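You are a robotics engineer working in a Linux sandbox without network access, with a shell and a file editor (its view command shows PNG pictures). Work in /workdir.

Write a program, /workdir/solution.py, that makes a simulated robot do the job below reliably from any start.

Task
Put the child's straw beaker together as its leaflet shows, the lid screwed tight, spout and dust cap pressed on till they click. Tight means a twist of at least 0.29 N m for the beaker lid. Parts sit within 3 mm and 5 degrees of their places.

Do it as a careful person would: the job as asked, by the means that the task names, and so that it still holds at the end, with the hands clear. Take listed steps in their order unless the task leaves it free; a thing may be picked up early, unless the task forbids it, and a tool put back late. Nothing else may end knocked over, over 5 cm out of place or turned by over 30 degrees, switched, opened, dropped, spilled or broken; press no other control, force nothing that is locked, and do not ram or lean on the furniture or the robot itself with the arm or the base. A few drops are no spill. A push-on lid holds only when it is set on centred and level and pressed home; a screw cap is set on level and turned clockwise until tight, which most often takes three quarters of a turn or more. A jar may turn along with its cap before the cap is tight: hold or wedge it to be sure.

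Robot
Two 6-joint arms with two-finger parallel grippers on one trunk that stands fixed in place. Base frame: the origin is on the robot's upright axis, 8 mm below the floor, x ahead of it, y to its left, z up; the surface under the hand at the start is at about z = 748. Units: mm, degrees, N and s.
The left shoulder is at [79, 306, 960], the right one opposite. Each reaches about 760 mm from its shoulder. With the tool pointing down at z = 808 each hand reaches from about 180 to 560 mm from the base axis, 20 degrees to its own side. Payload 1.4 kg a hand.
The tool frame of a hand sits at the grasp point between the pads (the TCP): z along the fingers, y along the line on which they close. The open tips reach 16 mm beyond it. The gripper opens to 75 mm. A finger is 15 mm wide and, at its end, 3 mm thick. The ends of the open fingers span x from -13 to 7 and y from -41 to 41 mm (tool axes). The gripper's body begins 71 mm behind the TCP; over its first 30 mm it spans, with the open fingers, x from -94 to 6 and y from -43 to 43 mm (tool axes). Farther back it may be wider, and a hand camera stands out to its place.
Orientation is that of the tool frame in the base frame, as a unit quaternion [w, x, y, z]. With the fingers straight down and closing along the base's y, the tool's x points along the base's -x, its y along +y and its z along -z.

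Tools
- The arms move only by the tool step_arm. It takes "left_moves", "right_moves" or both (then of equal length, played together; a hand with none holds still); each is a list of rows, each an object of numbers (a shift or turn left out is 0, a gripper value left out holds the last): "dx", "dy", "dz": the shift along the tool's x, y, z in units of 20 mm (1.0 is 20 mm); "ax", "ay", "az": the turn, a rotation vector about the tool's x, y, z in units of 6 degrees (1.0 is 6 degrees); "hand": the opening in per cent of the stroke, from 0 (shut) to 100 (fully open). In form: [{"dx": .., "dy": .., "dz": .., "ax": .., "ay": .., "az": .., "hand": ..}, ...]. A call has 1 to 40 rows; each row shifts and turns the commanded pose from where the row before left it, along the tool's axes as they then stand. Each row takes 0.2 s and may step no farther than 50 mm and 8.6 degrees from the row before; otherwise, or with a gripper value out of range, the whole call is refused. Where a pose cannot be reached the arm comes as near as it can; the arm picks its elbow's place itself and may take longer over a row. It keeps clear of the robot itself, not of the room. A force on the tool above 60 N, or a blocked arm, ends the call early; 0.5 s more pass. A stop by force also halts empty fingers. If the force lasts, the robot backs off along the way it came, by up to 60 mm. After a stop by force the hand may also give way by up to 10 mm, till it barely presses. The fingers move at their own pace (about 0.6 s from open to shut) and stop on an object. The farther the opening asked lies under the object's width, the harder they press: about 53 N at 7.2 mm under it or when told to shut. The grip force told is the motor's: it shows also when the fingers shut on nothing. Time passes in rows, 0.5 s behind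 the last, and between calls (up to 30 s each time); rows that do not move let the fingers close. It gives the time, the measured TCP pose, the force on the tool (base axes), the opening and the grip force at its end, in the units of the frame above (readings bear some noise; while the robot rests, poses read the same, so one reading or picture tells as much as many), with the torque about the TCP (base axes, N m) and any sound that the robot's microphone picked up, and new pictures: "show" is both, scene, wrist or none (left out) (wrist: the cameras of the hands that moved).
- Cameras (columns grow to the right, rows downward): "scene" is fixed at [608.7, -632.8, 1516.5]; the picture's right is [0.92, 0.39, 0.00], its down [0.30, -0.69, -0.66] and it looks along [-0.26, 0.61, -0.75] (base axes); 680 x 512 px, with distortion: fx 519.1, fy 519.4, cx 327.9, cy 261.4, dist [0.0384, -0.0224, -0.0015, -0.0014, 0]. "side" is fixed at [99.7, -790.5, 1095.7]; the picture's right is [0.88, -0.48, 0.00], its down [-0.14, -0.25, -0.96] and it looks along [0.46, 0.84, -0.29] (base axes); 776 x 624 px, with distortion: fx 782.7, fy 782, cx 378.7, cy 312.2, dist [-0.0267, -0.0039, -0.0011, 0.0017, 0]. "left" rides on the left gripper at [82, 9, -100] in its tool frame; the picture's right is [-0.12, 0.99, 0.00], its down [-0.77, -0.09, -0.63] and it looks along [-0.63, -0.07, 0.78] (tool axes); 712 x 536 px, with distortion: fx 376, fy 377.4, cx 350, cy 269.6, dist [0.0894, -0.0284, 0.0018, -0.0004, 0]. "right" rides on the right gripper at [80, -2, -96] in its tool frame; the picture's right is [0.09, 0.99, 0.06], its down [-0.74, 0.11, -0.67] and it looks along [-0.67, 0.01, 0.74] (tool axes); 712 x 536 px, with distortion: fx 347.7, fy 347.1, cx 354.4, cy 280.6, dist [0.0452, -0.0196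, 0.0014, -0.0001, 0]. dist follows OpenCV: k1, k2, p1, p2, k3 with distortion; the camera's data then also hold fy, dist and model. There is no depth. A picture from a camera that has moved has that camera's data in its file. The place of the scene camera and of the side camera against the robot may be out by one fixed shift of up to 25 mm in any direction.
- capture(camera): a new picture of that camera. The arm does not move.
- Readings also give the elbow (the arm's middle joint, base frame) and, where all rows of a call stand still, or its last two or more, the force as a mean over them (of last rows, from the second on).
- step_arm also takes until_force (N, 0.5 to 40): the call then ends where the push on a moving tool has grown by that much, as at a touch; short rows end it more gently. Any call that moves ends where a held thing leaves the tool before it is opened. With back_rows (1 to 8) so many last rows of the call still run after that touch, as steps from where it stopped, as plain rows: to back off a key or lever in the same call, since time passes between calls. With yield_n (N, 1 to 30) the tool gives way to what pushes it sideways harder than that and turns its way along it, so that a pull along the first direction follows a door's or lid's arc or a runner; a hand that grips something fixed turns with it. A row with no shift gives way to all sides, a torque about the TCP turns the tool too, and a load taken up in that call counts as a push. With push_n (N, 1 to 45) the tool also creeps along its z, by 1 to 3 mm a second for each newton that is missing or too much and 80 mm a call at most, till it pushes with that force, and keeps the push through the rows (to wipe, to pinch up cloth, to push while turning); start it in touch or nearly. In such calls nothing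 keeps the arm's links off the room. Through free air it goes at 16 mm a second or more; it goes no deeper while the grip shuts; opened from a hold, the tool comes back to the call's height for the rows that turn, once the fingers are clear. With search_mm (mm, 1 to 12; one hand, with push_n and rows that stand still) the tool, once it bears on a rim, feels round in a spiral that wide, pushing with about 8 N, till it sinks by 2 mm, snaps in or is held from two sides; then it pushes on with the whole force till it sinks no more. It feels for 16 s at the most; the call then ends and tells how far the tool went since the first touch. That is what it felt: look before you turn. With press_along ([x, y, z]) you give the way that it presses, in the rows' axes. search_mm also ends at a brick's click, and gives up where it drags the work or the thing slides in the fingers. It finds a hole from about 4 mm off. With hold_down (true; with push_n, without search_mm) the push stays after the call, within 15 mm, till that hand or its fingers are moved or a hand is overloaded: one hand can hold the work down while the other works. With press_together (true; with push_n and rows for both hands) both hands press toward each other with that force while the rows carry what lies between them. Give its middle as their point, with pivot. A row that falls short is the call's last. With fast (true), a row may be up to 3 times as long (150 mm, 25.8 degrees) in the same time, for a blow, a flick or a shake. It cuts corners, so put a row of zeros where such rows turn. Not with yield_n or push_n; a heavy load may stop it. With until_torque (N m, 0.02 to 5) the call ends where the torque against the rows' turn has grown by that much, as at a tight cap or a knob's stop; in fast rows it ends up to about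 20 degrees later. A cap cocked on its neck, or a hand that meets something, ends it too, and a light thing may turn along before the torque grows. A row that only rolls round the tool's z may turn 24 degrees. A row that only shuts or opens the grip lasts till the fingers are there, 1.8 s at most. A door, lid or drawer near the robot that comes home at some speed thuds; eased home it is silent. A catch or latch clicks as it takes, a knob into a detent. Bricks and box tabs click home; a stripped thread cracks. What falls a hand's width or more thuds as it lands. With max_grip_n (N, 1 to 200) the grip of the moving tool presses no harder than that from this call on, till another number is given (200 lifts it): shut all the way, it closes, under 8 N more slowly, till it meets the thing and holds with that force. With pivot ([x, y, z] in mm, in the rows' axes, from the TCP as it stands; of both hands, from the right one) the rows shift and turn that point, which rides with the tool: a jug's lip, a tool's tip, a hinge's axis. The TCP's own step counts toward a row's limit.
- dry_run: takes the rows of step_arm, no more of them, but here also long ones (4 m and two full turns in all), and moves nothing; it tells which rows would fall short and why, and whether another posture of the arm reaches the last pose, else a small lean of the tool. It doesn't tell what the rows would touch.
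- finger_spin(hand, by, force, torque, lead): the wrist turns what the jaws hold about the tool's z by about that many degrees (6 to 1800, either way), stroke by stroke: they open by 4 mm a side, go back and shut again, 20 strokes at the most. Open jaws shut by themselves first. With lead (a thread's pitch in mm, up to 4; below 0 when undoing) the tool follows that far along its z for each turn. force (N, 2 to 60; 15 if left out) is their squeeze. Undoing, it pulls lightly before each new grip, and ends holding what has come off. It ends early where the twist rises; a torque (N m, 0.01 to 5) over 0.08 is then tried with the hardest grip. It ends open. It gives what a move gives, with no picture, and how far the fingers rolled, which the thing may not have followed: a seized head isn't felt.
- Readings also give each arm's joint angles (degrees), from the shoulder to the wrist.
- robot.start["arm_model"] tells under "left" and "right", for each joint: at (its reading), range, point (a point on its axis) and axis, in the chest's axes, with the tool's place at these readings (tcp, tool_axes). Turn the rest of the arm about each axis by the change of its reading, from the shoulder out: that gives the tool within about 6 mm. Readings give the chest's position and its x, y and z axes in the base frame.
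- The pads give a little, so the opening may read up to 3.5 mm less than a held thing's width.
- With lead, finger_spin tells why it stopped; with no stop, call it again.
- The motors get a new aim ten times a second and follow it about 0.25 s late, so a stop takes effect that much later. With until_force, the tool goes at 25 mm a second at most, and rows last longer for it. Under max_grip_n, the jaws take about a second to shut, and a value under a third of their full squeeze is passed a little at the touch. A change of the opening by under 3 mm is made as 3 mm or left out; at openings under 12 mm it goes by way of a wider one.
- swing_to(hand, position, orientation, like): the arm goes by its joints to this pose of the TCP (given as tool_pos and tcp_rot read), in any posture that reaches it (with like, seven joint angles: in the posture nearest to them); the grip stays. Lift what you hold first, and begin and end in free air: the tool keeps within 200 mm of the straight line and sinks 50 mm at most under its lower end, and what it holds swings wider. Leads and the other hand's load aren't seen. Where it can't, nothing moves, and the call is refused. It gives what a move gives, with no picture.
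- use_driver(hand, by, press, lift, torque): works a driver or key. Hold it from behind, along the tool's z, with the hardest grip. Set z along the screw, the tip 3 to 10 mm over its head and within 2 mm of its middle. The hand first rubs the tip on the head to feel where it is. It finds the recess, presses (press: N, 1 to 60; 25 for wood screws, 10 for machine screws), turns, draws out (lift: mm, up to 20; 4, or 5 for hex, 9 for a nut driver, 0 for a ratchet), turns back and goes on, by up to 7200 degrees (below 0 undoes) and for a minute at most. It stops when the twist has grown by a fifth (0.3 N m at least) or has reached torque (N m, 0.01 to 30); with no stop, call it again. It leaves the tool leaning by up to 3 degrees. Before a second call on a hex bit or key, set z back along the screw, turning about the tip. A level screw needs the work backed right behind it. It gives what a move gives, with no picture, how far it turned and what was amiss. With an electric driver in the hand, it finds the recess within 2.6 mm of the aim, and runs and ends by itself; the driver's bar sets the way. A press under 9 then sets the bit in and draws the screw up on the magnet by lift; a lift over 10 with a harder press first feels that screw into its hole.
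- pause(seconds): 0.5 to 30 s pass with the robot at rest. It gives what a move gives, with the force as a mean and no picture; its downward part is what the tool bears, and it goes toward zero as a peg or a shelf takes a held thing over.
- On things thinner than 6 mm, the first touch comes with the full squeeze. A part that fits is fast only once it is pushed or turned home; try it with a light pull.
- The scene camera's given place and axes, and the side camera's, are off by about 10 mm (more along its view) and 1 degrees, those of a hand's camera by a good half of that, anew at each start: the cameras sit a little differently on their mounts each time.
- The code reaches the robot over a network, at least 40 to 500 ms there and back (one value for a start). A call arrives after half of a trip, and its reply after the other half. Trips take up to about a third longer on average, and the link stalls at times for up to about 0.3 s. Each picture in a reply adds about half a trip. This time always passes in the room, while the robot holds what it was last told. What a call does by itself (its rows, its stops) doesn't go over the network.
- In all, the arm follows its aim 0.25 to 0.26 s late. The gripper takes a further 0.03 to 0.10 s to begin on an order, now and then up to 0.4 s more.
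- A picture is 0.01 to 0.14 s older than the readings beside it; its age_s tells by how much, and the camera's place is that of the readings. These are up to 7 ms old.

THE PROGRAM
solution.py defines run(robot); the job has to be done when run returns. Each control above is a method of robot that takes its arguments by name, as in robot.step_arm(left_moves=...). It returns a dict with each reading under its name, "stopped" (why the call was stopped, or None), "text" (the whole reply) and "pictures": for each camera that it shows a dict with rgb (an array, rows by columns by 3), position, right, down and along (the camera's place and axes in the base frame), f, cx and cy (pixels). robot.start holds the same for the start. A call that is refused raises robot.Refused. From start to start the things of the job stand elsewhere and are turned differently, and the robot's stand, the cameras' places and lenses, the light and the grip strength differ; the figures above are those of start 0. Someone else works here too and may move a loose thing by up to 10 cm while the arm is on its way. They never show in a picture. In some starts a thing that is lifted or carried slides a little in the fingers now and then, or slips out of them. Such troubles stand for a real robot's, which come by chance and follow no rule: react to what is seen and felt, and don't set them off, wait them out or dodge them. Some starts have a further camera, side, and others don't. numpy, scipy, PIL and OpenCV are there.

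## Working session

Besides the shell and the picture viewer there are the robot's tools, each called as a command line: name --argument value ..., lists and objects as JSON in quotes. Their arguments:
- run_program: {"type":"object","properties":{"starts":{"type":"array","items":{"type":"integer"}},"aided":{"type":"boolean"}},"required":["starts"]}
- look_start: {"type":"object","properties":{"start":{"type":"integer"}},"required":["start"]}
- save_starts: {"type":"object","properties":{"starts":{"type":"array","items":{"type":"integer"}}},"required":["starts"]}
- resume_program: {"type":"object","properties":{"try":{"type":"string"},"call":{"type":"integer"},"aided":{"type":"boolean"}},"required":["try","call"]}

Start 0 reads:
time: 0.0
left_tool_pos: [303.5, 397.4, 998.6]
left_tcp_rot: [0.002, -0.003, 1.0, 0.006]
left_ft_force: [0.8, -0.8, -0.1]
left_moment: [0.0, 0.0, 0.0]
left_width: 74.9
left_grip_force: 0.1
left_joint angles: [-18.5, 6.7, 0.0, 93.3, 79.7, 90.6, -18.2]
left_elbow: [107.9, 316.0, 1222.2]
right_tool_pos: [312.1, -278.1, 998.1]
right_tcp_rot: [0.004, -0.001, 1.0, 0.005]
right_ft_force: [1.0, -0.7, 0.8]
right_moment: [0.01, -0.03, 0.0]
right_width: 74.9
right_grip_force: 0.0
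right_joint angles: [4.0, 5.0, 0.0, 95.2, 79.3, 89.5, 3.8]
right_elbow: [103.0, -296.8, 1223.1]
chest position: [-0.0, 0.0, 959.9]
chest axes: [[1.0, -0.0001, 0.0], [0.0001, 1.0, 0.0], [0.0, 0.0, 1.0]]
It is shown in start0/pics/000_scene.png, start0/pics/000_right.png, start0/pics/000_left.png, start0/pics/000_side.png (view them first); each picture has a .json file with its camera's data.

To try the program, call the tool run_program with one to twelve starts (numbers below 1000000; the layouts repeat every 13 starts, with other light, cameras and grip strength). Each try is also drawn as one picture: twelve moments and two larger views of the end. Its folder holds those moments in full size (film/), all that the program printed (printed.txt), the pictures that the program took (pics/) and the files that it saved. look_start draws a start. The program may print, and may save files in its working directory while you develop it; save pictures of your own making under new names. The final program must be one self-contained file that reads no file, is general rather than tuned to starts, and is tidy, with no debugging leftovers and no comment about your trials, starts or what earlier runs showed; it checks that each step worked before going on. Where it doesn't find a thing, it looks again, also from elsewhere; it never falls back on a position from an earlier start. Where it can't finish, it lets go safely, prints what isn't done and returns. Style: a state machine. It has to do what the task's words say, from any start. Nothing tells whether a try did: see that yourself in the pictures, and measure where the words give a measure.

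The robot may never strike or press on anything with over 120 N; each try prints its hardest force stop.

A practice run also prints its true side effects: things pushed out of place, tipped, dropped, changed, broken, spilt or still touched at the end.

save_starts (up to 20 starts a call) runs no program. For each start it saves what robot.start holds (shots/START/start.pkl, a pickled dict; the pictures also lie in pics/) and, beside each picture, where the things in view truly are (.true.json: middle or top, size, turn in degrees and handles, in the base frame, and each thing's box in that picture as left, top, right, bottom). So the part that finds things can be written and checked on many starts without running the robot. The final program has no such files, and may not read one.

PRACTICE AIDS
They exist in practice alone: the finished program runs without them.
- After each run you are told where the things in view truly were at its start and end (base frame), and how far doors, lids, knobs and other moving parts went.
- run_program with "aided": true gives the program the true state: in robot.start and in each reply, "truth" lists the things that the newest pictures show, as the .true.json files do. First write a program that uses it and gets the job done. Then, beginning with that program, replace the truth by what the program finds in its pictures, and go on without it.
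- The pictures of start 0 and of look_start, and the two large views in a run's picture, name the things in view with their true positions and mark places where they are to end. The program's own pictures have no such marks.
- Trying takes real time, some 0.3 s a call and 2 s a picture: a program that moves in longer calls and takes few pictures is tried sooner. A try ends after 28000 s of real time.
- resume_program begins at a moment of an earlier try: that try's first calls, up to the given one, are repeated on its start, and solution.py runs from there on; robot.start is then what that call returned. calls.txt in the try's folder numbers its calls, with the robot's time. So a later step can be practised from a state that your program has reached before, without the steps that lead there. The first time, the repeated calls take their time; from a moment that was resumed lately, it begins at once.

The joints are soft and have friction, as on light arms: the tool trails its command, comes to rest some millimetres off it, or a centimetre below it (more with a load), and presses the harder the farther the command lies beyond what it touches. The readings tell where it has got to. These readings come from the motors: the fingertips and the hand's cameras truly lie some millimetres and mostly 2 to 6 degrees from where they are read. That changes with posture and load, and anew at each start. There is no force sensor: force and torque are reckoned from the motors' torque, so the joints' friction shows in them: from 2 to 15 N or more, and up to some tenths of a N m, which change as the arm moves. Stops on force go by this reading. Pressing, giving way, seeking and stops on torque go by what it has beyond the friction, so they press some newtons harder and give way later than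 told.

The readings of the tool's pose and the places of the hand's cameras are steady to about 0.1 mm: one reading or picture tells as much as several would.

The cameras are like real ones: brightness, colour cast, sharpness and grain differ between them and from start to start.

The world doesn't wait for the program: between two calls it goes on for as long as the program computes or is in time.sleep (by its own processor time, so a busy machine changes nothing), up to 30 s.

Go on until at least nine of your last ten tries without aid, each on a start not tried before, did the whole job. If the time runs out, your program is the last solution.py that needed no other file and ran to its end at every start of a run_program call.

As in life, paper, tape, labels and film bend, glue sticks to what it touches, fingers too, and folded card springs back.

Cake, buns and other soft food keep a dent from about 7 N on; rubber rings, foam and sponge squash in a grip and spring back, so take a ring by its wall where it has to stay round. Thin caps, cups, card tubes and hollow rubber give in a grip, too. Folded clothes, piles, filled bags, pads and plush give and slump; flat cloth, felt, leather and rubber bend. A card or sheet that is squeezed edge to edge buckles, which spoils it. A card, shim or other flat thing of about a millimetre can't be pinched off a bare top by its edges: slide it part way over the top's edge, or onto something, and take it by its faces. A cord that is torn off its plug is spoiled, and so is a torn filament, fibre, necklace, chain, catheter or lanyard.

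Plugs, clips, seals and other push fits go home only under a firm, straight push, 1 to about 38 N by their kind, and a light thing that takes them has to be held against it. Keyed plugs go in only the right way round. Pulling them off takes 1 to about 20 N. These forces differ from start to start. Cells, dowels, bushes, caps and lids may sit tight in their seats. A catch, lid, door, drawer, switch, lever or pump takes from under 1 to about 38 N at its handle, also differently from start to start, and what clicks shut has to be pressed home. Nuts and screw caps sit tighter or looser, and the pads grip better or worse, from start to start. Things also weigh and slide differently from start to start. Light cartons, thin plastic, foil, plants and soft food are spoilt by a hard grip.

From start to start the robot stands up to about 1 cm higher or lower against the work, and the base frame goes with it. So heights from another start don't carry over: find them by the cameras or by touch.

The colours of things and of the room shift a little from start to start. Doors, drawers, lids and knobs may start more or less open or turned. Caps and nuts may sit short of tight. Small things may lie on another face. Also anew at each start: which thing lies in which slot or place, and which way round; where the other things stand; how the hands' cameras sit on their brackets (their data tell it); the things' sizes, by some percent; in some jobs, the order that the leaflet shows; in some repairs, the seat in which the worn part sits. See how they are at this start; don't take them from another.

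```bash
cd /workdir; ls -laR . | head -50; for f in start0/pics/*.json; do echo $f; cat $f; echo; done; nproc; python3 -c "import cv2, scipy, numpy; print(cv2.__version__, scipy.__version__, numpy.__version__)"; pip list 2>/dev/null
```

```text
.:
total 16
drwxr-xr-x  4 agent agent 4096 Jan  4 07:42 .
drwxr-xr-x 22 root  root  4096 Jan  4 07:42 ..
drwxr-xr-x  2 agent agent 4096 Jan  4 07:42 pics
drwxr-xr-x  3 agent agent 4096 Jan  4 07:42 start0

./pics:
total 8
drwxr-xr-x 2 agent agent 4096 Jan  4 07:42 .
drwxr-xr-x 4 agent agent 4096 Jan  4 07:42 ..

./start0:
total 12
drwxr-xr-x 3 agent agent 4096 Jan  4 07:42 .
drwxr-xr-x 4 agent agent 4096 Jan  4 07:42 ..
drwxr-xr-x 2 agent agent 4096 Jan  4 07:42 pics

./start0/pics:
total 2112
drwxr-xr-x 2 agent agent   4096 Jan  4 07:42 .
drwxr-xr-x 3 agent agent   4096 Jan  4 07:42 ..
-rw-r--r-- 1 agent agent    275 Jan  1  1970 000_left.json
-rw-r--r-- 1 agent agent 421306 Jan  1  1970 000_left.png
-rw-r--r-- 1 agent agent    277 Jan  1  1970 000_right.json
-rw-r--r-- 1 agent agent 489574 Jan  1  1970 000_right.png
-rw-r--r-- 1 agent agent    276 Jan  1  1970 000_scene.json
-rw-r--r-- 1 agent agent 481735 Jan  1  1970 000_scene.png
-rw-r--r-- 1 agent agent    276 Jan  1  1970 000_side.json
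-rw-r--r-- 1 agent agent 739423 Jan  1  1970 000_side.png
start0/pics/000_left.json
{"position": [220.5, 404.6, 1098.9], "right": [0.112, 0.9936, 0.0148], "down": [0.7694, -0.0962, 0.6314], "along": [0.6288, -0.0593, -0.7753], "f": 376.0, "cx": 350.0, "cy": 269.6, "fy": 377.4, "dist": [0.0894, -0.0284, 0.0018, -0.0004, 0], "model": "radial", "age_s": 0.121}
start0/pics/000_right.json
{"position": [229.8, -281.3, 1092.4], "right": [-0.0939, 0.9941, -0.0541], "down": [0.7342, 0.1058, 0.6707], "along": [0.6724, 0.0233, -0.7398], "f": 347.7, "cx": 354.4, "cy": 280.6, "fy": 347.1, "dist": [0.0452, -0.0196, 0.0014, -0.0001, 0], "model": "radial", "age_s": 0.117}
start0/pics/000_scene.json
{"position": [608.7, -632.8, 1516.5], "right": [0.9194, 0.3934, 0.0], "down": [0.2954, -0.6903, -0.6604], "along": [-0.2598, 0.6072, -0.7509], "f": 519.1, "cx": 327.9, "cy": 261.4, "fy": 519.4, "dist": [0.0384, -0.0224, -0.0015, -0.0014, 0], "model": "radial", "age_s": 0.118}
start0/pics/000_side.json
{"position": [99.7, -790.5, 1095.7], "right": [0.8791, -0.4767, 0.0], "down": [-0.1366, -0.2518, -0.9581], "along": [0.4567, 0.8422, -0.2865], "f": 782.7, "cx": 378.7, "cy": 312.2, "fy": 782.0, "dist": [-0.0267, -0.0039, -0.0011, 0.0017, 0], "model": "radial", "age_s": 0.117}
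2
4.12.0 1.16.1 2.3.5
```

View /workdir/start0/pics/000_scene.png

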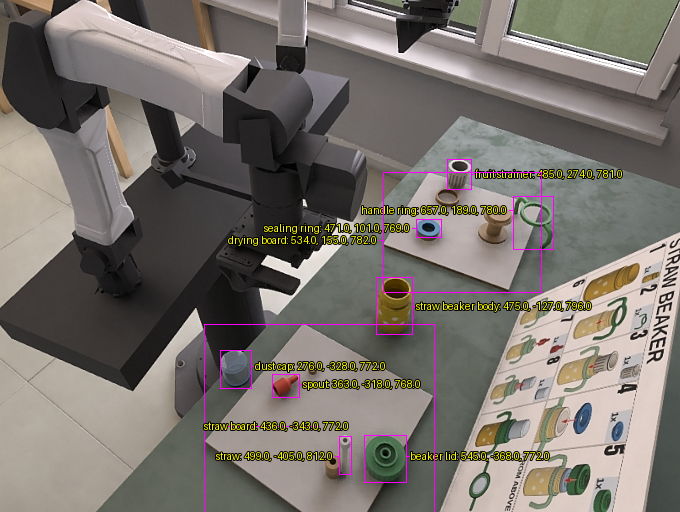

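View /workdir/start0/pics/000_right.png

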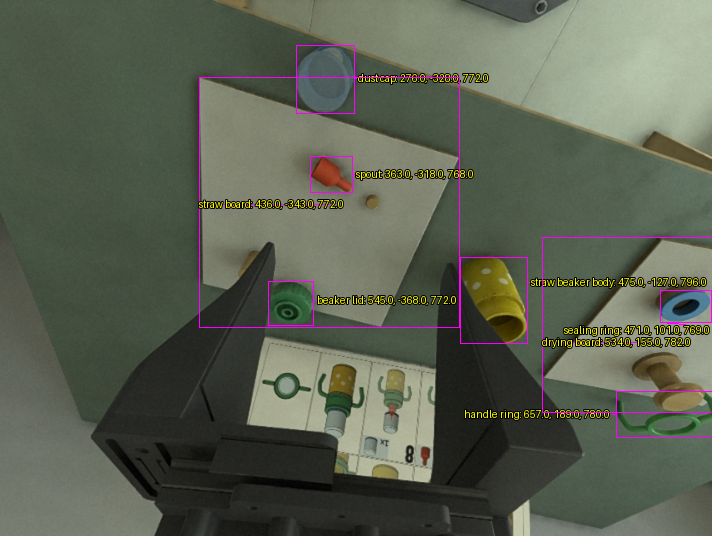

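View /workdir/start0/pics/000_left.png

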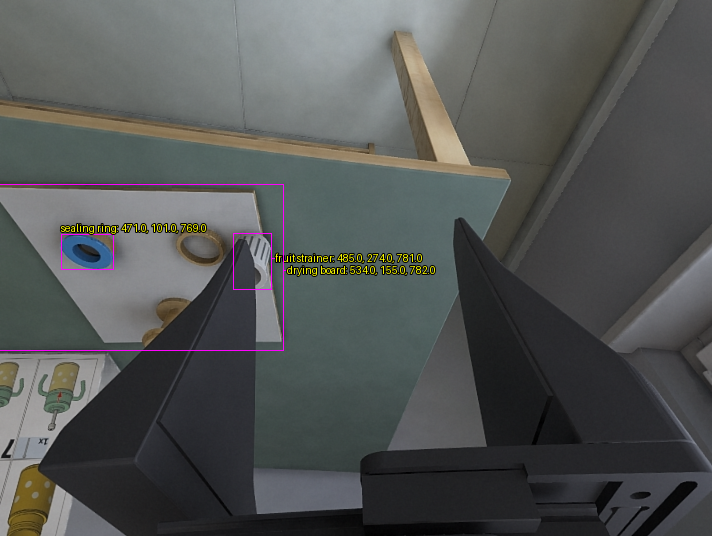

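View /workdir/start0/pics/000_side.png

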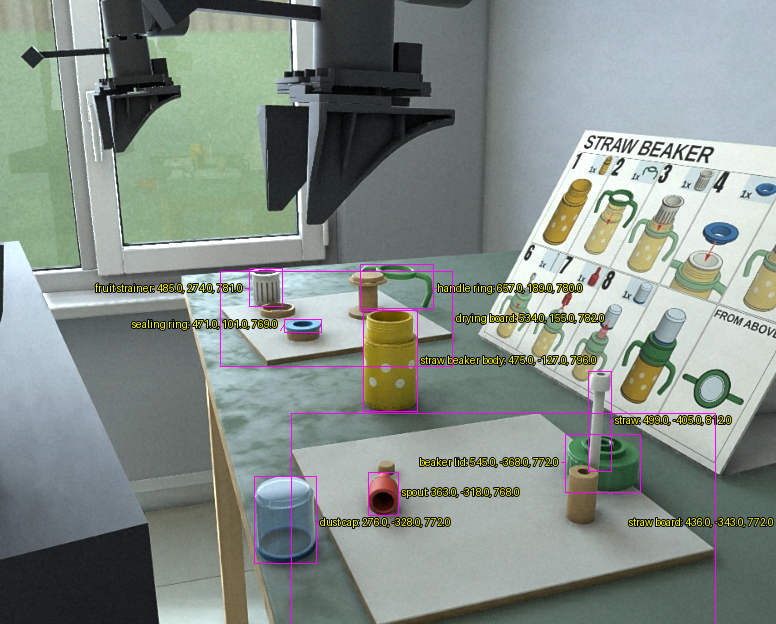

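save_starts --starts '[0,1,2,3,4,5,6,7,8,9,10,11,12,13,14,15,16,17,18,19]'

```text
shots/0: start.pkl, pics/000_scene.true.json, pics/000_right.true.json, pics/000_left.true.json, pics/000_side.true.json
start 1: the simulator could not run this start; take another
shots/2: start.pkl, pics/000_scene.true.json, pics/000_right.true.json, pics/000_left.true.json, pics/000_side.true.json
shots/3: start.pkl, pics/000_scene.true.json, pics/000_right.true.json, pics/000_left.true.json, pics/000_side.true.json
shots/4: start.pkl, pics/000_scene.true.json, pics/000_right.true.json, pics/000_left.true.json, pics/000_side.true.json
shots/5: start.pkl, pics/000_scene.true.json, pics/000_right.true.json, pics/000_left.true.json, pics/000_side.true.json
shots/6: start.pkl, pics/000_scene.true.json, pics/000_right.true.json, pics/000_left.true.json, pics/000_side.true.json
shots/7: start.pkl, pics/000_scene.true.json, pics/000_right.true.json, pics/000_left.true.json, pics/000_side.true.json
shots/8: start.pkl, pics/000_scene.true.json, pics/000_right.true.json, pics/000_left.true.json, pics/000_side.true.json
shots/9: start.pkl, pics/000_scene.true.json, pics/000_right.true.json, pics/000_left.true.json, pics/000_side.true.json
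shots/10: start.pkl, pics/000_scene.true.json, pics/000_right.true.json, pics/000_left.true.json, pics/000_side.true.json
shots/11: start.pkl, pics/000_scene.true.json, pics/000_right.true.json, pics/000_left.true.json, pics/000_side.true.json
shots/12: start.pkl, pics/000_scene.true.json, pics/000_right.true.json, pics/000_left.true.json, pics/000_side.true.json
shots/13: start.pkl, pics/000_scene.true.json, pics/000_right.true.json, pics/000_left.true.json, pics/000_side.true.json
shots/14: start.pkl, pics/000_scene.true.json, pics/000_right.true.json, pics/000_left.true.json, pics/000_side.true.json
shots/15: start.pkl, pics/000_scene.true.json, pics/000_right.true.json, pics/000_left.true.json, pics/000_side.true.json
shots/16: start.pkl, pics/000_scene.true.json, pics/000_right.true.json, pics/000_left.true.json, pics/000_side.true.json
shots/17: start.pkl, pics/000_scene.true.json, pics/000_right.true.json, pics/000_left.true.json, pics/000_side.true.json
shots/18: start.pkl, pics/000_scene.true.json, pics/000_right.true.json, pics/000_left.true.json, pics/000_side.true.json
shots/19: start.pkl, pics/000_scene.true.json, pics/000_right.true.json, pics/000_left.true.json, pics/000_side.true.json
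```

```bash
cd /workdir; ls shots/0 shots/0/pics; cat shots/0/pics/000_scene.true.json; echo; python3 -c "
import pickle
d=pickle.load(open('shots/0/start.pkl','rb'))
for k,v in d.items():
    if k!='pictures': print(k,repr(v))
for k,v in d['pictures'].items(): print(k,{a:(b if a!='rgb' else b.shape) for a,b in v.items()})
"
```

```text
shots/0:
pics
start.pkl

shots/0/pics:
000_left.json
000_left.png
000_left.true.json
000_right.json
000_right.png
000_right.true.json
000_scene.json
000_scene.png
000_scene.true.json
000_side.json
000_side.png
000_side.true.json
{"time_s": 0.0, "things": [{"name": "straw beaker body", "centre": [475.0, -127.0, 796.0], "size": [56.0, 56.0, 95.0], "yaw": 126.0, "tilt": 0, "foot_top_z": [748.0, 844.0], "box": [376, 277, 412, 334]}, {"name": "handle ring", "centre": [657.0, 189.0, 780.0], "size": [119.0, 60.0, 57.0], "yaw": -46.0, "tilt": 5, "foot_top_z": [747.0, 813.0], "box": [513, 196, 553, 249]}, {"name": "fruit strainer", "centre": [485.0, 274.0, 781.0], "size": [47.0, 47.0, 50.0], "yaw": -95.0, "tilt": 0, "foot_top_z": [756.0, 806.0], "box": [447, 159, 471, 189]}, {"name": "sealing ring", "centre": [471.0, 101.0, 769.0], "size": [47.0, 47.0, 10.0], "yaw": 69.0, "tilt": 0, "foot_top_z": [764.0, 774.0], "box": [416, 219, 441, 237]}, {"name": "straw", "centre": [499.0, -405.0, 812.0], "size": [15.0, 15.0, 112.0], "yaw": -123.0, "tilt": 0, "foot_top_z": [756.0, 868.0], "box": [339, 436, 351, 474]}, {"name": "beaker lid", "centre": [545.0, -368.0, 772.0], "size": [58.0, 58.0, 31.0], "yaw": 174.0, "tilt": 0, "foot_top_z": [756.0, 787.0], "box": [364, 435, 406, 482]}, {"name": "spout", "centre": [363.0, -318.0, 768.0], "size": [23.0, 23.0, 41.0], "yaw": -29.0, "tilt": 90, "foot_top_z": [752.0, 784.0], "box": [272, 374, 299, 397]}, {"name": "dust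 cap", "centre": [276.0, -328.0, 772.0], "size": [43.0, 43.0, 48.0], "yaw": 77.0, "tilt": 0, "foot_top_z": [748.0, 796.0], "box": [220, 350, 251, 388]}, {"name": "straw board", "centre": [436.0, -343.0, 772.0], "size": [253.0, 253.0, 47.0], "yaw": -100.0, "tilt": 0, "foot_top_z": [748.0, 795.0], "box": [204, 324, 434, 529]}, {"name": "drying board", "centre": [534.0, 155.0, 782.0], "size": [253.0, 253.0, 66.0], "yaw": -95.0, "tilt": 0, "foot_top_z": [748.0, 815.0], "box": [383, 172, 541, 292]}]}
stopped None
text 'time: 0.0\nleft_tool_pos: [303.5, 397.4, 998.6]\nleft_tcp_rot: [0.002, -0.003, 1.0, 0.006]\nleft_ft_force: [0.8, -0.8, -0.1]\nleft_moment: [0.0, 0.0, 0.0]\nleft_width: 74.9\nleft_grip_force: 0.1\nleft_joint angles: [-18.5, 6.7, 0.0, 93.3, 79.7, 90.6, -18.2]\nleft_elbow: [107.9, 316.0, 1222.2]\nright_tool_pos: [312.1, -278.1, 998.1]\nright_tcp_rot: [0.004, -0.001, 1.0, 0.005]\nright_ft_force: [1.0, -0.7, 0.8]\nright_moment: [0.01, -0.03, 0.0]\nright_width: 74.9\nright_grip_force: 0.0\nright_joint angles: [4.0, 5.0, 0.0, 95.2, 79.3, 89.5, 3.8]\nright_elbow: [103.0, -296.8, 1223.1]\nchest position: [-0.0, 0.0, 959.9]\nchest axes: [[1.0, -0.0001, 0.0], [0.0001, 1.0, 0.0], [0.0, 0.0, 1.0]]'
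time 0.0
left_tool_pos [303.5, 397.4, 998.6]
left_tcp_rot [0.002, -0.003, 1.0, 0.006]
left_ft_force [0.8, -0.8, -0.1]
left_moment [0.0, 0.0, 0.0]
left_width 74.9
left_grip_force 0.1
left_joint angles [-18.5, 6.7, 0.0, 93.3, 79.7, 90.6, -18.2]
left_elbow [107.9, 316.0, 1222.2]
right_tool_pos [312.1, -278.1, 998.1]
right_tcp_rot [0.004, -0.001, 1.0, 0.005]
right_ft_force [1.0, -0.7, 0.8]
right_moment [0.01, -0.03, 0.0]
right_width 74.9
right_grip_force 0.0
right_joint angles [4.0, 5.0, 0.0, 95.2, 79.3, 89.5, 3.8]
right_elbow [103.0, -296.8, 1223.1]
chest position [-0.0, 0.0, 959.9]
chest axes [[1.0, -0.0001, 0.0], [0.0001, 1.0, 0.0], [0.0, 0.0, 1.0]]
arm_model {'left': {'at': [-18.46, 6.66, 0.0, 93.28, 79.7, 90.58, -18.18], 'range': [[-148.0, 173.0], [-88.0, 118.0], [0.0, 0.0], [2.0, 175.0], [-88.0, 88.0], [2.0, 178.0], [-118.0, 118.0]], 'point': [[60.0, 300.0, -40.9], [79.0, 306.3, 0.0], [79.0, 306.3, 0.0], [108.0, 316.0, 262.2], [346.7, 395.7, 279.0], [384.6, 408.4, 205.3], [347.3, 396.3, 169.7]], 'axis': [[0.0, 0.0, -1.0], [-0.3167, 0.9485, 0.0], [0.0, 0.0, 0.0], [-0.3167, 0.9485, 0.0], [-0.3167, 0.9485, 0.0], [0.9485, 0.3167, 0.0063], [-0.0028, -0.0117, 0.9999]], 'slides': [False, False, False, False, False, False, False], 'tcp': [303.6, 397.6, 38.6], 'tool_axes': [[-1.0, -0.0049, -0.0028], [-0.0049, 0.9999, 0.0116], [0.0028, 0.0117, -0.9999]]}, 'right': {'at': [3.95, 5.02, 0.0, 95.21, 79.3, 89.47, 3.85], 'range': [[-148.0, 173.0], [-88.0, 118.0], [0.0, 0.0], [2.0, 175.0], [-88.0, 88.0], [2.0, 178.0], [-118.0, 118.0]], 'point': [[60.0, -300.0, -40.9], [80.0, -298.6, 0.0], [80.0, -298.6, 0.0], [103.0, -297.0, 263.0], [354.1, -279.6, 278.5], [394.2, -276.9, 204.9], [355.0, -279.3, 169.2]], 'axis': [[0.0, 0.0, 1.0], [-0.069, 0.9976, 0.0], [0.0, 0.0, 0.0], [-0.069, 0.9976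, 0.0], [-0.069, 0.9976, 0.0], [-0.9976, -0.069, -0.0082], [0.0075, 0.0098, -0.9999]], 'slides': [False, False, False, False, False, False, False], 'tcp': [312.0, -278.1, 37.9], 'tool_axes': [[-1.0, -0.0019, -0.0076], [-0.002, 1.0, 0.0098], [0.0075, 0.0098, -0.9999]]}}
scene {'position': array([ 608.7, -632.8, 1516.5]), 'right': array([0.9194, 0.3934, 0.    ]), 'down': array([ 0.2954, -0.6903, -0.6604]), 'along': array([-0.2598,  0.6072, -0.7509]), 'f': 519.1, 'cx': 327.9, 'cy': 261.4, 'fy': 519.4, 'dist': array([ 0.0384, -0.0224, -0.0015, -0.0014,  0.    ]), 'model': 'radial', 'age_s': 0.118, 'rgb': (512, 680, 3)}
right {'position': array([ 229.8, -281.3, 1092.4]), 'right': array([-0.0939,  0.9941, -0.0541]), 'down': array([0.7342, 0.1058, 0.6707]), 'along': array([ 0.6724,  0.0233, -0.7398]), 'f': 347.7, 'cx': 354.4, 'cy': 280.6, 'fy': 347.1, 'dist': array([ 0.0452, -0.0196,  0.0014, -0.0001,  0.    ]), 'model': 'radial', 'age_s': 0.117, 'rgb': (536, 712, 3)}
left {'position': array([ 220.5,  404.6, 1098.9]), 'right': array([0.112 , 0.9936, 0.0148]), 'down': array([ 0.7694, -0.0962,  0.6314]), 'along': array([ 0.6288, -0.0593, -0.7753]), 'f': 376.0, 'cx': 350.0, 'cy': 269.6, 'fy': 377.4, 'dist': array([ 0.0894, -0.0284,  0.0018, -0.0004,  0.    ]), 'model': 'radial', 'age_s': 0.121, 'rgb': (536, 712, 3)}
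side {'position': array([  99.7, -790.5, 1095.7]), 'right': array([ 0.8791, -0.4767,  0.    ]), 'down': array([-0.1366, -0.2518, -0.9581]), 'along': array([ 0.4567,  0.8422, -0.2865]), 'f': 782.7, 'cx': 378.7, 'cy': 312.2, 'fy': 782.0, 'dist': array([-0.0267, -0.0039, -0.0011,  0.0017,  0.    ]), 'model': 'radial', 'age_s': 0.117, 'rgb': (624, 776, 3)}
```

```bash
cd /workdir; mkdir -p dev v; cat > dev/lst.py <<'E'
import json,glob,sys,os,pickle
def truth(s):
    T={}
    for f in glob.glob(f'/workdir/shots/{s}/pics/*.true.json'):
        for t in json.load(open(f))['things']: T[t['name']]=t
    return T
if __name__=='__main__':
  for s in sorted(int(x) for x in os.listdir('shots')):
    if len(sys.argv)>1 and s<int(sys.argv[1]): continue
    try: d=pickle.load(open(f'shots/{s}/start.pkl','rb'))
    except: continue
    print('start',s,d['left_tool_pos'],d['right_tool_pos'],{k:(v['position'].tolist(),v['rgb'].shape[:2],v['f']) for k,v in d['pictures'].items() if k in('scene','side')})
    for n,t in truth(s).items(): print('   ',n.ljust(18),t['centre'],t['size'],t['yaw'],t['tilt'],t['foot_top_z'],{k:v for k,v in t.items() if k not in('name','centre','size','yaw','tilt','foot_top_z','box')})
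E
python3 dev/lst.py
```

```text
start 0 [303.5, 397.4, 998.6] [312.1, -278.1, 998.1] {'scene': ([608.7, -632.8, 1516.5], (512, 680), 519.1), 'side': ([99.7, -790.5, 1095.7], (624, 776), 782.7)}
    straw beaker body  [475.0, -127.0, 796.0] [56.0, 56.0, 95.0] 126.0 0 [748.0, 844.0] {}
    handle ring        [657.0, 189.0, 780.0] [119.0, 60.0, 57.0] -46.0 5 [747.0, 813.0] {}
    fruit strainer     [485.0, 274.0, 781.0] [47.0, 47.0, 50.0] -95.0 0 [756.0, 806.0] {}
    sealing ring       [471.0, 101.0, 769.0] [47.0, 47.0, 10.0] 69.0 0 [764.0, 774.0] {}
    straw              [499.0, -405.0, 812.0] [15.0, 15.0, 112.0] -123.0 0 [756.0, 868.0] {}
    beaker lid         [545.0, -368.0, 772.0] [58.0, 58.0, 31.0] 174.0 0 [756.0, 787.0] {}
    spout              [363.0, -318.0, 768.0] [23.0, 23.0, 41.0] -29.0 90 [752.0, 784.0] {}
    dust cap           [276.0, -328.0, 772.0] [43.0, 43.0, 48.0] 77.0 0 [748.0, 796.0] {}
    straw board        [436.0, -343.0, 772.0] [253.0, 253.0, 47.0] -100.0 0 [748.0, 795.0] {}
    drying board       [534.0, 155.0, 782.0] [253.0, 253.0, 66.0] -95.0 0 [748.0, 815.0] {}
start 2 [270.5, 43.9, 989.1] [216.9, -511.8, 987.8] {'scene': ([382.8, 645.5, 1440.9], (512, 680), 543.9), 'side': ([911.3, -777.3, 1259.9], (624, 776), 630.0)}
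    straw beaker body  [494.0, -74.0, 786.0] [56.0, 56.0, 95.0] 86.0 0 [739.0, 834.0] {}
    handle ring        [589.0, 242.0, 770.0] [119.0, 60.0, 57.0] -52.0 5 [737.0, 804.0] {}
    fruit strainer     [434.0, 163.0, 771.0] [47.0, 47.0, 50.0] 42.0 0 [747.0, 796.0] {}
    sealing ring       [490.0, 72.0, 759.0] [47.0, 47.0, 10.0] -101.0 0 [754.0, 764.0] {}
    straw              [550.0, -395.0, 802.0] [15.0, 15.0, 112.0] 61.0 0 [747.0, 858.0] {}
    beaker lid         [360.0, -434.0, 758.0] [58.0, 58.0, 31.0] -118.0 8 [737.0, 779.0] {}
    spout              [579.0, -295.0, 758.0] [23.0, 23.0, 41.0] -112.0 90 [747.0, 770.0] {}
    dust cap           [375.0, -326.0, 770.0] [43.0, 43.0, 48.0] -55.0 0 [747.0, 794.0] {}
    drying board       [545.0, 133.0, 772.0] [253.0, 253.0, 66.0] -87.0 0 [739.0, 805.0] {}
    straw board        [500.0, -352.0, 762.0] [253.0, 253.0, 47.0] -77.0 0 [739.0, 785.0] {}
start 3 [285.6, 425.6, 982.1] [289.2, -166.2, 1031.4] {'scene': ([396.8, -719.1, 1384.3], (512, 680), 594.2), 'side': ([-177.9, -992.3, 1121.0], (624, 776), 816.7)}
    straw beaker body  [489.0, -75.0, 781.0] [56.0, 56.0, 94.0] -26.0 0 [735.0, 828.0] {}
    handle ring        [586.0, 256.0, 769.0] [117.0, 59.0, 56.0] -165.0 0 [741.0, 798.0] {}
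    fruit strainer     [498.0, 370.0, 755.0] [47.0, 47.0, 49.0] 146.0 85 [725.0, 786.0] {}
    sealing ring       [433.0, 144.0, 755.0] [47.0, 47.0, 10.0] -70.0 0 [750.0, 759.0] {}
    straw              [534.0, -358.0, 797.0] [14.0, 14.0, 110.0] -160.0 0 [742.0, 852.0] {}
    beaker lid         [346.0, -265.0, 757.0] [57.0, 57.0, 30.0] 71.0 0 [742.0, 772.0] {}
    spout              [600.0, -254.0, 746.0] [23.0, 23.0, 40.0] -141.0 89 [730.0, 762.0] {}
    dust cap           [578.0, -302.0, 766.0] [42.0, 42.0, 47.0] -96.0 0 [742.0, 789.0] {}
    straw board        [481.0, -335.0, 758.0] [249.0, 249.0, 46.0] -77.0 0 [735.0, 781.0] {}
    drying board       [503.0, 185.0, 767.0] [249.0, 249.0, 65.0] -104.0 0 [735.0, 800.0] {}
start 4 [303.8, 394.1, 1012.1] [317.0, -233.6, 989.3] {'scene': ([418.3, 620.7, 1530.9], (512, 680), 612.8), 'side': ([-112.0, -653.9, 1226.7], (624, 776), 738.4)}
    straw beaker body  [520.0, -122.0, 787.0] [54.0, 54.0, 91.0] 117.0 0 [741.0, 833.0] {}
    handle ring        [718.0, 142.0, 775.0] [114.0, 58.0, 55.0] -97.0 0 [748.0, 803.0] {}
    fruit strainer     [644.0, 196.0, 773.0] [45.0, 45.0, 48.0] 91.0 0 [749.0, 796.0] {}
    sealing ring       [535.0, 86.0, 761.0] [45.0, 45.0, 9.0] 52.0 0 [756.0, 766.0] {}
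    straw              [476.0, -437.0, 802.0] [14.0, 14.0, 107.0] 78.0 0 [749.0, 856.0] {}
    beaker lid         [561.0, -372.0, 764.0] [56.0, 56.0, 29.0] 90.0 0 [749.0, 778.0] {}
    spout              [487.0, -355.0, 759.0] [22.0, 22.0, 39.0] 130.0 109 [740.0, 778.0] {}
    dust cap           [358.0, -314.0, 772.0] [41.0, 41.0, 46.0] -15.0 0 [749.0, 795.0] {}
    straw board        [460.0, -371.0, 764.0] [243.0, 243.0, 45.0] -114.0 0 [741.0, 786.0] {}
start 5 [255.8, 97.0, 1016.1] [235.9, -484.2, 1018.8] {'scene': ([269.6, 590.2, 1555.1], (512, 680), 520.2), 'side': ([266.6, -905.5, 1148.4], (624, 776), 833.1)}
    straw beaker body  [507.0, 28.0, 793.0] [61.0, 61.0, 103.0] 53.0 0 [741.0, 844.0] {}
    handle ring        [611.0, 294.0, 767.0] [129.0, 65.0, 62.0] -7.0 60 [723.0, 811.0] {}
    fruit strainer     [398.0, 316.0, 776.0] [51.0, 51.0, 54.0] -15.0 0 [750.0, 803.0] {}
    sealing ring       [475.0, 143.0, 763.0] [51.0, 51.0, 10.0] -30.0 0 [758.0, 769.0] {}
    straw              [627.0, -317.0, 810.0] [16.0, 16.0, 121.0] 20.0 0 [750.0, 870.0] {}
    beaker lid         [443.0, -158.0, 766.0] [63.0, 63.0, 33.0] 115.0 0 [750.0, 783.0] {}
    spout              [585.0, -391.0, 762.0] [25.0, 25.0, 44.0] 15.0 90 [745.0, 780.0] {}
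    dust cap           [458.0, -364.0, 775.0] [47.0, 47.0, 51.0] 61.0 0 [750.0, 801.0] {}
    drying board       [528.0, 215.0, 777.0] [273.0, 273.0, 71.0] -81.0 0 [741.0, 813.0] {}
start 6 [271.9, 20.8, 987.1] [219.7, -508.8, 1018.6] {'scene': ([886.5, 285.9, 1608.8], (512, 680), 568.0), 'side': ([-257.1, -1148.1, 1169.8], (624, 776), 824.9)}
    straw beaker body  [497.0, -83.0, 784.0] [58.0, 58.0, 97.0] -50.0 0 [736.0, 833.0] {}
    handle ring        [392.0, 235.0, 768.0] [122.0, 62.0, 58.0] -15.0 5 [734.0, 802.0] {}
    fruit strainer     [423.0, 300.0, 769.0] [48.0, 48.0, 51.0] 25.0 0 [744.0, 794.0] {}
    sealing ring       [412.0, 143.0, 756.0] [48.0, 48.0, 10.0] 128.0 0 [751.0, 761.0] {}
    straw              [491.0, -385.0, 801.0] [15.0, 15.0, 114.0] 165.0 0 [744.0, 858.0] {}
    beaker lid         [466.0, -285.0, 759.0] [60.0, 60.0, 31.0] -108.0 0 [744.0, 775.0] {}
    spout              [531.0, -350.0, 755.0] [24.0, 24.0, 42.0] 165.0 90 [739.0, 772.0] {}
    dust cap           [352.0, -369.0, 768.0] [44.0, 44.0, 49.0] 134.0 0 [744.0, 792.0] {}
    drying board       [486.0, 184.0, 769.0] [258.0, 258.0, 67.0] -106.0 0 [736.0, 803.0] {}
    straw board        [450.0, -334.0, 759.0] [258.0, 258.0, 48.0] -95.0 0 [736.0, 783.0] {}
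start 7 [294.0, 157.5, 992.9] [281.8, -430.9, 990.0] {'scene': ([361.4, -565.9, 1624.6], (512, 680), 571.7), 'side': ([1.4, 754.7, 1265.7], (624, 776), 795.9)}
    straw beaker body  [471.0, 115.0, 791.0] [57.0, 57.0, 96.0] -128.0 0 [743.0, 839.0] {}
    handle ring        [525.0, 363.0, 767.0] [120.0, 61.0, 57.0] -177.0 59 [718.0, 816.0] {}
    fruit strainer     [446.0, 455.0, 776.0] [47.0, 47.0, 50.0] 40.0 0 [751.0, 801.0] {}
    sealing ring       [376.0, 287.0, 764.0] [47.0, 47.0, 10.0] -136.0 0 [759.0, 769.0] {}
    straw              [565.0, -189.0, 807.0] [15.0, 15.0, 112.0] 160.0 0 [751.0, 864.0] {}
    beaker lid         [591.0, -44.0, 767.0] [59.0, 59.0, 31.0] -160.0 0 [751.0, 782.0] {}
    spout              [516.0, -143.0, 763.0] [23.0, 23.0, 41.0] -50.0 90 [751.0, 775.0] {}
    dust cap           [491.0, -251.0, 775.0] [43.0, 43.0, 48.0] 176.0 0 [751.0, 799.0] {}
    drying board       [439.0, 342.0, 777.0] [254.0, 254.0, 66.0] -94.0 0 [743.0, 810.0] {}
    straw board        [489.0, -135.0, 767.0] [254.0, 254.0, 47.0] -90.0 0 [743.0, 790.0] {}
start 8 [265.9, 65.3, 996.8] [307.7, -245.7, 996.6] {'scene': ([719.4, -567.8, 1445.5], (512, 680), 577.5), 'side': ([-75.6, 746.7, 1114.8], (624, 776), 659.7)}
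    straw beaker body  [533.0, 87.0, 794.0] [54.0, 54.0, 91.0] -176.0 0 [749.0, 840.0] {}
    handle ring        [530.0, 361.0, 779.0] [114.0, 58.0, 55.0] -63.0 5 [747.0, 811.0] {}
    fruit strainer     [573.0, -272.0, 780.0] [45.0, 45.0, 47.0] 45.0 0 [756.0, 804.0] {}
    sealing ring       [362.0, 240.0, 768.0] [45.0, 45.0, 9.0] 39.0 0 [764.0, 773.0] {}
    straw              [614.0, -236.0, 810.0] [14.0, 14.0, 107.0] -80.0 0 [756.0, 863.0] {}
    beaker lid         [595.0, -60.0, 771.0] [56.0, 56.0, 29.0] 102.0 0 [756.0, 786.0] {}
    spout              [393.0, -283.0, 760.0] [22.0, 22.0, 39.0] -177.0 90 [749.0, 771.0] {}
    dust cap           [325.0, 396.0, 779.0] [41.0, 41.0, 46.0] -174.0 0 [756.0, 802.0] {}
    straw board        [542.0, -182.0, 771.0] [242.0, 242.0, 45.0] -68.0 0 [749.0, 793.0] {}
    drying board       [418.0, 295.0, 780.0] [242.0, 242.0, 63.0] -91.0 0 [749.0, 812.0] {}
start 9 [269.0, 460.2, 988.5] [297.6, -149.6, 988.5] {'scene': ([-71.1, -582.3, 1838.0], (512, 680), 692.6), 'side': ([-10.4, 932.6, 1121.0], (624, 776), 792.4)}
    straw beaker body  [430.0, 206.0, 788.0] [61.0, 61.0, 103.0] -175.0 0 [736.0, 839.0] {}
    handle ring        [477.0, 503.0, 770.0] [129.0, 65.0, 62.0] 8.0 5 [734.0, 806.0] {}
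    fruit strainer     [501.0, -161.0, 771.0] [51.0, 51.0, 54.0] 136.0 0 [745.0, 798.0] {}
    sealing ring       [299.0, 380.0, 758.0] [51.0, 51.0, 10.0] -100.0 0 [753.0, 764.0] {}
    straw              [518.0, -103.0, 805.0] [16.0, 16.0, 121.0] -140.0 0 [745.0, 865.0] {}
    beaker lid         [576.0, -7.0, 761.0] [63.0, 63.0, 33.0] -134.0 0 [745.0, 778.0] {}
    spout              [432.0, -257.0, 749.0] [25.0, 25.0, 44.0] 132.0 90 [731.0, 766.0] {}
    dust cap           [294.0, 552.0, 770.0] [47.0, 47.0, 51.0] -104.0 0 [745.0, 796.0] {}
    drying board       [353.0, 451.0, 772.0] [273.0, 273.0, 71.0] -82.0 0 [736.0, 808.0] {}
    straw board        [444.0, -39.0, 761.0] [273.0, 273.0, 50.0] -76.0 0 [736.0, 787.0] {}
start 10 [305.3, 136.4, 980.2] [278.3, -444.4, 978.8] {'scene': ([760.6, -699.2, 1442.5], (512, 680), 644.1), 'side': ([-109.9, 759.6, 1079.4], (624, 776), 731.9)}
    straw beaker body  [486.0, 47.0, 778.0] [54.0, 54.0, 92.0] -67.0 0 [732.0, 824.0] {}
    handle ring        [555.0, 396.0, 762.0] [115.0, 58.0, 55.0] -167.0 5 [730.0, 795.0] {}
    fruit strainer     [357.0, 414.0, 764.0] [46.0, 46.0, 48.0] 174.0 0 [740.0, 787.0] {}
    sealing ring       [405.0, 254.0, 752.0] [46.0, 46.0, 9.0] 115.0 0 [747.0, 757.0] {}
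    straw              [576.0, -197.0, 794.0] [14.0, 14.0, 108.0] 40.0 0 [740.0, 847.0] {}
    beaker lid         [509.0, -119.0, 754.0] [56.0, 56.0, 30.0] 91.0 0 [740.0, 769.0] {}
    spout              [419.0, -99.0, 751.0] [22.0, 22.0, 39.0] -30.0 90 [735.0, 766.0] {}
    dust cap           [576.0, -254.0, 763.0] [42.0, 42.0, 46.0] -115.0 0 [740.0, 786.0] {}
    drying board       [459.0, 312.0, 764.0] [244.0, 244.0, 64.0] -88.0 0 [732.0, 796.0] {}
    straw board        [490.0, -171.0, 755.0] [244.0, 244.0, 45.0] -75.0 0 [732.0, 777.0] {}
start 11 [303.7, 385.7, 978.6] [272.4, -284.1, 1014.8] {'scene': ([539.7, 521.4, 1577.4], (512, 680), 465.4), 'side': ([-54.2, -1116.2, 1375.4], (624, 776), 833.1)}
    straw beaker body  [468.0, -88.0, 780.0] [56.0, 56.0, 95.0] 2.0 0 [733.0, 827.0] {}
    handle ring        [555.0, 246.0, 764.0] [118.0, 60.0, 57.0] 142.0 5 [731.0, 797.0] {}
    fruit strainer     [394.0, 143.0, 765.0] [47.0, 47.0, 49.0] 78.0 0 [740.0, 790.0] {}
    sealing ring       [439.0, 81.0, 753.0] [47.0, 47.0, 10.0] -150.0 0 [748.0, 758.0] {}
    straw              [515.0, -437.0, 796.0] [14.0, 14.0, 111.0] -108.0 0 [740.0, 851.0] {}
    beaker lid         [388.0, -464.0, 756.0] [58.0, 58.0, 30.0] -158.0 0 [740.0, 771.0] {}
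    spout              [563.0, -388.0, 752.0] [23.0, 23.0, 41.0] -127.0 90 [736.0, 768.0] {}
    dust cap           [326.0, -226.0, 756.0] [43.0, 43.0, 47.0] -117.0 0 [733.0, 780.0] {}
    straw board        [482.0, -353.0, 756.0] [251.0, 251.0, 46.0] -99.0 0 [733.0, 779.0] {}
    drying board       [500.0, 136.0, 765.0] [251.0, 251.0, 66.0] -93.0 0 [733.0, 798.0] {}
start 12 [294.2, 409.7, 980.4] [313.3, -237.9, 983.4] {'scene': ([361.4, 479.3, 1664.3], (512, 680), 557.2), 'side': ([-186.1, -1067.7, 1351.0], (624, 776), 849.9)}
    straw beaker body  [498.0, -88.0, 782.0] [55.0, 55.0, 94.0] 66.0 0 [735.0, 828.0] {}
    handle ring        [660.0, 177.0, 766.0] [117.0, 59.0, 56.0] -5.0 5 [733.0, 798.0] {}
    fruit strainer     [509.0, 274.0, 767.0] [46.0, 46.0, 49.0] -104.0 0 [742.0, 791.0] {}
    sealing ring       [462.0, 118.0, 755.0] [46.0, 46.0, 10.0] -13.0 0 [750.0, 760.0] {}
    straw              [525.0, -378.0, 797.0] [14.0, 14.0, 110.0] -25.0 0 [742.0, 852.0] {}
    beaker lid         [375.0, -370.0, 757.0] [57.0, 57.0, 30.0] -168.0 0 [742.0, 772.0] {}
    spout              [422.0, -321.0, 754.0] [23.0, 23.0, 40.0] -21.0 90 [738.0, 769.0] {}
    dust cap           [458.0, -485.0, 758.0] [42.0, 42.0, 47.0] 0.0 0 [735.0, 782.0] {}
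    straw board        [493.0, -318.0, 758.0] [249.0, 249.0, 46.0] -111.0 0 [735.0, 781.0] {}
    drying board       [529.0, 162.0, 767.0] [249.0, 249.0, 65.0] -101.0 0 [735.0, 800.0] {}
start 13 [302.8, 394.9, 999.9] [310.4, -242.7, 998.0] {'scene': ([853.7, 586.2, 1371.6], (512, 680), 540.9), 'side': ([-227.9, -945.2, 1342.0], (624, 776), 833.1)}
    straw beaker body  [475.0, -127.0, 796.0] [56.0, 56.0, 95.0] 126.0 0 [748.0, 844.0] {}
    handle ring        [658.0, 188.0, 780.0] [119.0, 60.0, 57.0] -46.0 5 [747.0, 813.0] {}
    fruit strainer     [485.0, 274.0, 781.0] [47.0, 47.0, 50.0] -95.0 0 [756.0, 806.0] {}
    sealing ring       [471.0, 101.0, 769.0] [47.0, 47.0, 10.0] 69.0 0 [764.0, 774.0] {}
    straw              [499.0, -405.0, 812.0] [15.0, 15.0, 112.0] -123.0 0 [756.0, 868.0] {}
    beaker lid         [545.0, -368.0, 772.0] [58.0, 58.0, 31.0] 174.0 0 [756.0, 787.0] {}
    spout              [363.0, -318.0, 768.0] [23.0, 23.0, 41.0] -29.0 90 [752.0, 784.0] {}
    dust cap           [276.0, -328.0, 772.0] [43.0, 43.0, 48.0] 77.0 0 [748.0, 796.0] {}
    straw board        [436.0, -343.0, 772.0] [253.0, 253.0, 47.0] -100.0 0 [748.0, 795.0] {}
    drying board       [534.0, 155.0, 782.0] [253.0, 253.0, 66.0] -95.0 0 [748.0, 815.0] {}
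start 14 [298.8, 145.2, 984.9] [254.3, -95.2, 1006.7] {'scene': ([386.5, -1092.8, 1560.4], (512, 680), 692.6), 'side': ([-214.4, -1067.9, 1148.8], (624, 776), 849.9)}
    straw beaker body  [533.0, 94.0, 784.0] [61.0, 61.0, 103.0] 95.0 0 [732.0, 835.0] {}
    handle ring        [554.0, 323.0, 758.0] [129.0, 65.0, 62.0] 165.0 59 [705.0, 810.0] {}
    fruit strainer     [449.0, 391.0, 768.0] [51.0, 51.0, 54.0] 0.0 0 [741.0, 794.0] {}
    sealing ring       [390.0, 238.0, 755.0] [51.0, 51.0, 10.0] 120.0 0 [749.0, 760.0] {}
    straw              [575.0, -229.0, 801.0] [16.0, 16.0, 121.0] 88.0 0 [741.0, 862.0] {}
    beaker lid         [478.0, -265.0, 757.0] [63.0, 63.0, 33.0] 87.0 0 [741.0, 774.0] {}
    spout              [436.0, -444.0, 745.0] [25.0, 25.0, 44.0] -76.0 90 [727.0, 762.0] {}
    dust cap           [390.0, -270.0, 767.0] [47.0, 47.0, 51.0] 41.0 0 [741.0, 792.0] {}
    drying board       [451.0, 303.0, 768.0] [273.0, 273.0, 71.0] -88.0 0 [732.0, 804.0] {}
    straw board        [482.0, -197.0, 758.0] [273.0, 273.0, 50.0] -80.0 0 [732.0, 783.0] {}
start 15 [272.7, 25.6, 989.4] [285.9, -271.4, 1029.5] {'scene': ([-62.2, 833.7, 2201.8], (512, 680), 679.0), 'side': ([170.6, 724.5, 1196.8], (624, 776), 815.6)}
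    straw beaker body  [494.0, -74.0, 786.0] [56.0, 56.0, 95.0] 86.0 0 [739.0, 834.0] {}
    handle ring        [589.0, 243.0, 770.0] [119.0, 60.0, 57.0] -52.0 5 [737.0, 804.0] {}
    fruit strainer     [434.0, 163.0, 771.0] [47.0, 47.0, 50.0] 42.0 0 [747.0, 796.0] {}
    sealing ring       [490.0, 72.0, 759.0] [47.0, 47.0, 10.0] -101.0 0 [754.0, 764.0] {}
    straw              [550.0, -395.0, 802.0] [15.0, 15.0, 112.0] 61.0 0 [747.0, 858.0] {}
    beaker lid         [361.0, -434.0, 758.0] [58.0, 58.0, 31.0] -118.0 8 [737.0, 779.0] {}
    spout              [579.0, -295.0, 758.0] [23.0, 23.0, 41.0] -110.0 90 [747.0, 770.0] {}
    dust cap           [375.0, -326.0, 770.0] [43.0, 43.0, 48.0] -55.0 0 [747.0, 794.0] {}
    straw board        [500.0, -352.0, 762.0] [253.0, 253.0, 47.0] -77.0 0 [739.0, 785.0] {}
    drying board       [545.0, 133.0, 772.0] [253.0, 253.0, 66.0] -87.0 0 [739.0, 805.0] {}
start 16 [286.2, 425.8, 982.0] [234.8, -496.4, 982.2] {'scene': ([337.6, -822.6, 1428.7], (512, 680), 694.9), 'side': ([454.5, 813.7, 1249.3], (624, 776), 698.3)}
    straw beaker body  [489.0, -75.0, 781.0] [56.0, 56.0, 94.0] -26.0 0 [735.0, 828.0] {}
    handle ring        [586.0, 256.0, 769.0] [117.0, 59.0, 56.0] -165.0 0 [741.0, 798.0] {}
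    fruit strainer     [498.0, 367.0, 755.0] [47.0, 47.0, 49.0] 146.0 85 [725.0, 786.0] {}
    sealing ring       [433.0, 144.0, 755.0] [47.0, 47.0, 10.0] -70.0 0 [750.0, 759.0] {}
    straw              [534.0, -358.0, 797.0] [14.0, 14.0, 110.0] -160.0 0 [742.0, 852.0] {}
    beaker lid         [346.0, -265.0, 757.0] [57.0, 57.0, 30.0] 71.0 0 [742.0, 772.0] {}
    spout              [600.0, -253.0, 746.0] [23.0, 23.0, 40.0] -140.0 89 [730.0, 762.0] {}
    dust cap           [578.0, -302.0, 766.0] [42.0, 42.0, 47.0] -96.0 0 [742.0, 789.0] {}
    straw board        [481.0, -335.0, 758.0] [249.0, 249.0, 46.0] -77.0 0 [735.0, 781.0] {}
    drying board       [503.0, 185.0, 767.0] [249.0, 249.0, 65.0] -104.0 0 [735.0, 800.0] {}
start 17 [303.2, 393.7, 988.1] [298.1, -257.1, 988.8] {'scene': ([385.3, 594.4, 1550.8], (512, 680), 644.9), 'side': ([1143.4, 472.5, 1228.3], (624, 776), 680.7)}
    straw beaker body  [520.0, -122.0, 787.0] [54.0, 54.0, 91.0] 117.0 0 [741.0, 833.0] {}
    handle ring        [718.0, 142.0, 775.0] [114.0, 58.0, 55.0] -97.0 0 [748.0, 803.0] {}
    fruit strainer     [644.0, 196.0, 773.0] [45.0, 45.0, 48.0] 91.0 0 [749.0, 796.0] {}
    sealing ring       [535.0, 86.0, 761.0] [45.0, 45.0, 9.0] 52.0 0 [756.0, 766.0] {}
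    straw              [476.0, -437.0, 802.0] [14.0, 14.0, 107.0] 78.0 0 [749.0, 856.0] {}
    beaker lid         [561.0, -372.0, 764.0] [56.0, 56.0, 29.0] 90.0 0 [749.0, 778.0] {}
    spout              [490.0, -354.0, 759.0] [22.0, 22.0, 39.0] 75.0 109 [740.0, 778.0] {}
    dust cap           [358.0, -314.0, 772.0] [41.0, 41.0, 46.0] -15.0 0 [749.0, 795.0] {}
    straw board        [460.0, -371.0, 764.0] [243.0, 243.0, 45.0] -114.0 0 [741.0, 786.0] {}
start 18 [282.9, 435.0, 1019.9] [301.0, -151.8, 996.4] {'scene': ([722.9, 467.0, 1665.0], (512, 680), 487.8), 'side': ([295.3, -816.8, 1208.5], (624, 776), 707.9)}
    straw beaker body  [507.0, 28.0, 793.0] [61.0, 61.0, 103.0] 53.0 0 [741.0, 844.0] {}
    handle ring        [610.0, 296.0, 767.0] [129.0, 65.0, 62.0] -5.0 60 [723.0, 811.0] {}
    fruit strainer     [398.0, 316.0, 776.0] [51.0, 51.0, 54.0] -15.0 0 [750.0, 803.0] {}
    sealing ring       [475.0, 143.0, 763.0] [51.0, 51.0, 10.0] -30.0 0 [758.0, 769.0] {}
    straw              [627.0, -317.0, 810.0] [16.0, 16.0, 121.0] 20.0 0 [750.0, 870.0] {}
    beaker lid         [443.0, -158.0, 766.0] [63.0, 63.0, 33.0] 115.0 0 [750.0, 783.0] {}
    spout              [585.0, -391.0, 762.0] [25.0, 25.0, 44.0] 15.0 90 [745.0, 780.0] {}
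    dust cap           [458.0, -364.0, 775.0] [47.0, 47.0, 51.0] 61.0 0 [750.0, 801.0] {}
    straw board        [549.0, -277.0, 766.0] [273.0, 273.0, 50.0] -85.0 0 [741.0, 792.0] {}
    drying board       [528.0, 215.0, 777.0] [273.0, 273.0, 71.0] -81.0 0 [741.0, 813.0] {}
start 19 [271.1, 42.1, 986.4] [294.7, -261.0, 1027.3] {'scene': ([107.1, 842.3, 2258.3], (512, 680), 706.5), 'side': ([107.4, 742.0, 1161.3], (624, 776), 790.1)}
    straw beaker body  [497.0, -83.0, 784.0] [58.0, 58.0, 97.0] -50.0 0 [736.0, 833.0] {}
    handle ring        [390.0, 235.0, 768.0] [122.0, 62.0, 58.0] -15.0 5 [734.0, 802.0] {}
    fruit strainer     [423.0, 300.0, 769.0] [48.0, 48.0, 51.0] 25.0 0 [744.0, 794.0] {}
    sealing ring       [412.0, 143.0, 756.0] [48.0, 48.0, 10.0] 128.0 0 [751.0, 761.0] {}
    straw              [491.0, -385.0, 801.0] [15.0, 15.0, 114.0] 165.0 0 [744.0, 858.0] {}
    beaker lid         [466.0, -285.0, 759.0] [60.0, 60.0, 31.0] -108.0 0 [744.0, 775.0] {}
    spout              [531.0, -350.0, 755.0] [24.0, 24.0, 42.0] 165.0 90 [739.0, 772.0] {}
    dust cap           [352.0, -369.0, 768.0] [44.0, 44.0, 49.0] 134.0 0 [744.0, 792.0] {}
    straw board        [450.0, -334.0, 759.0] [258.0, 258.0, 48.0] -95.0 0 [736.0, 783.0] {}
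    drying board       [486.0, 184.0, 769.0] [258.0, 258.0, 67.0] -106.0 0 [736.0, 803.0] {}
```

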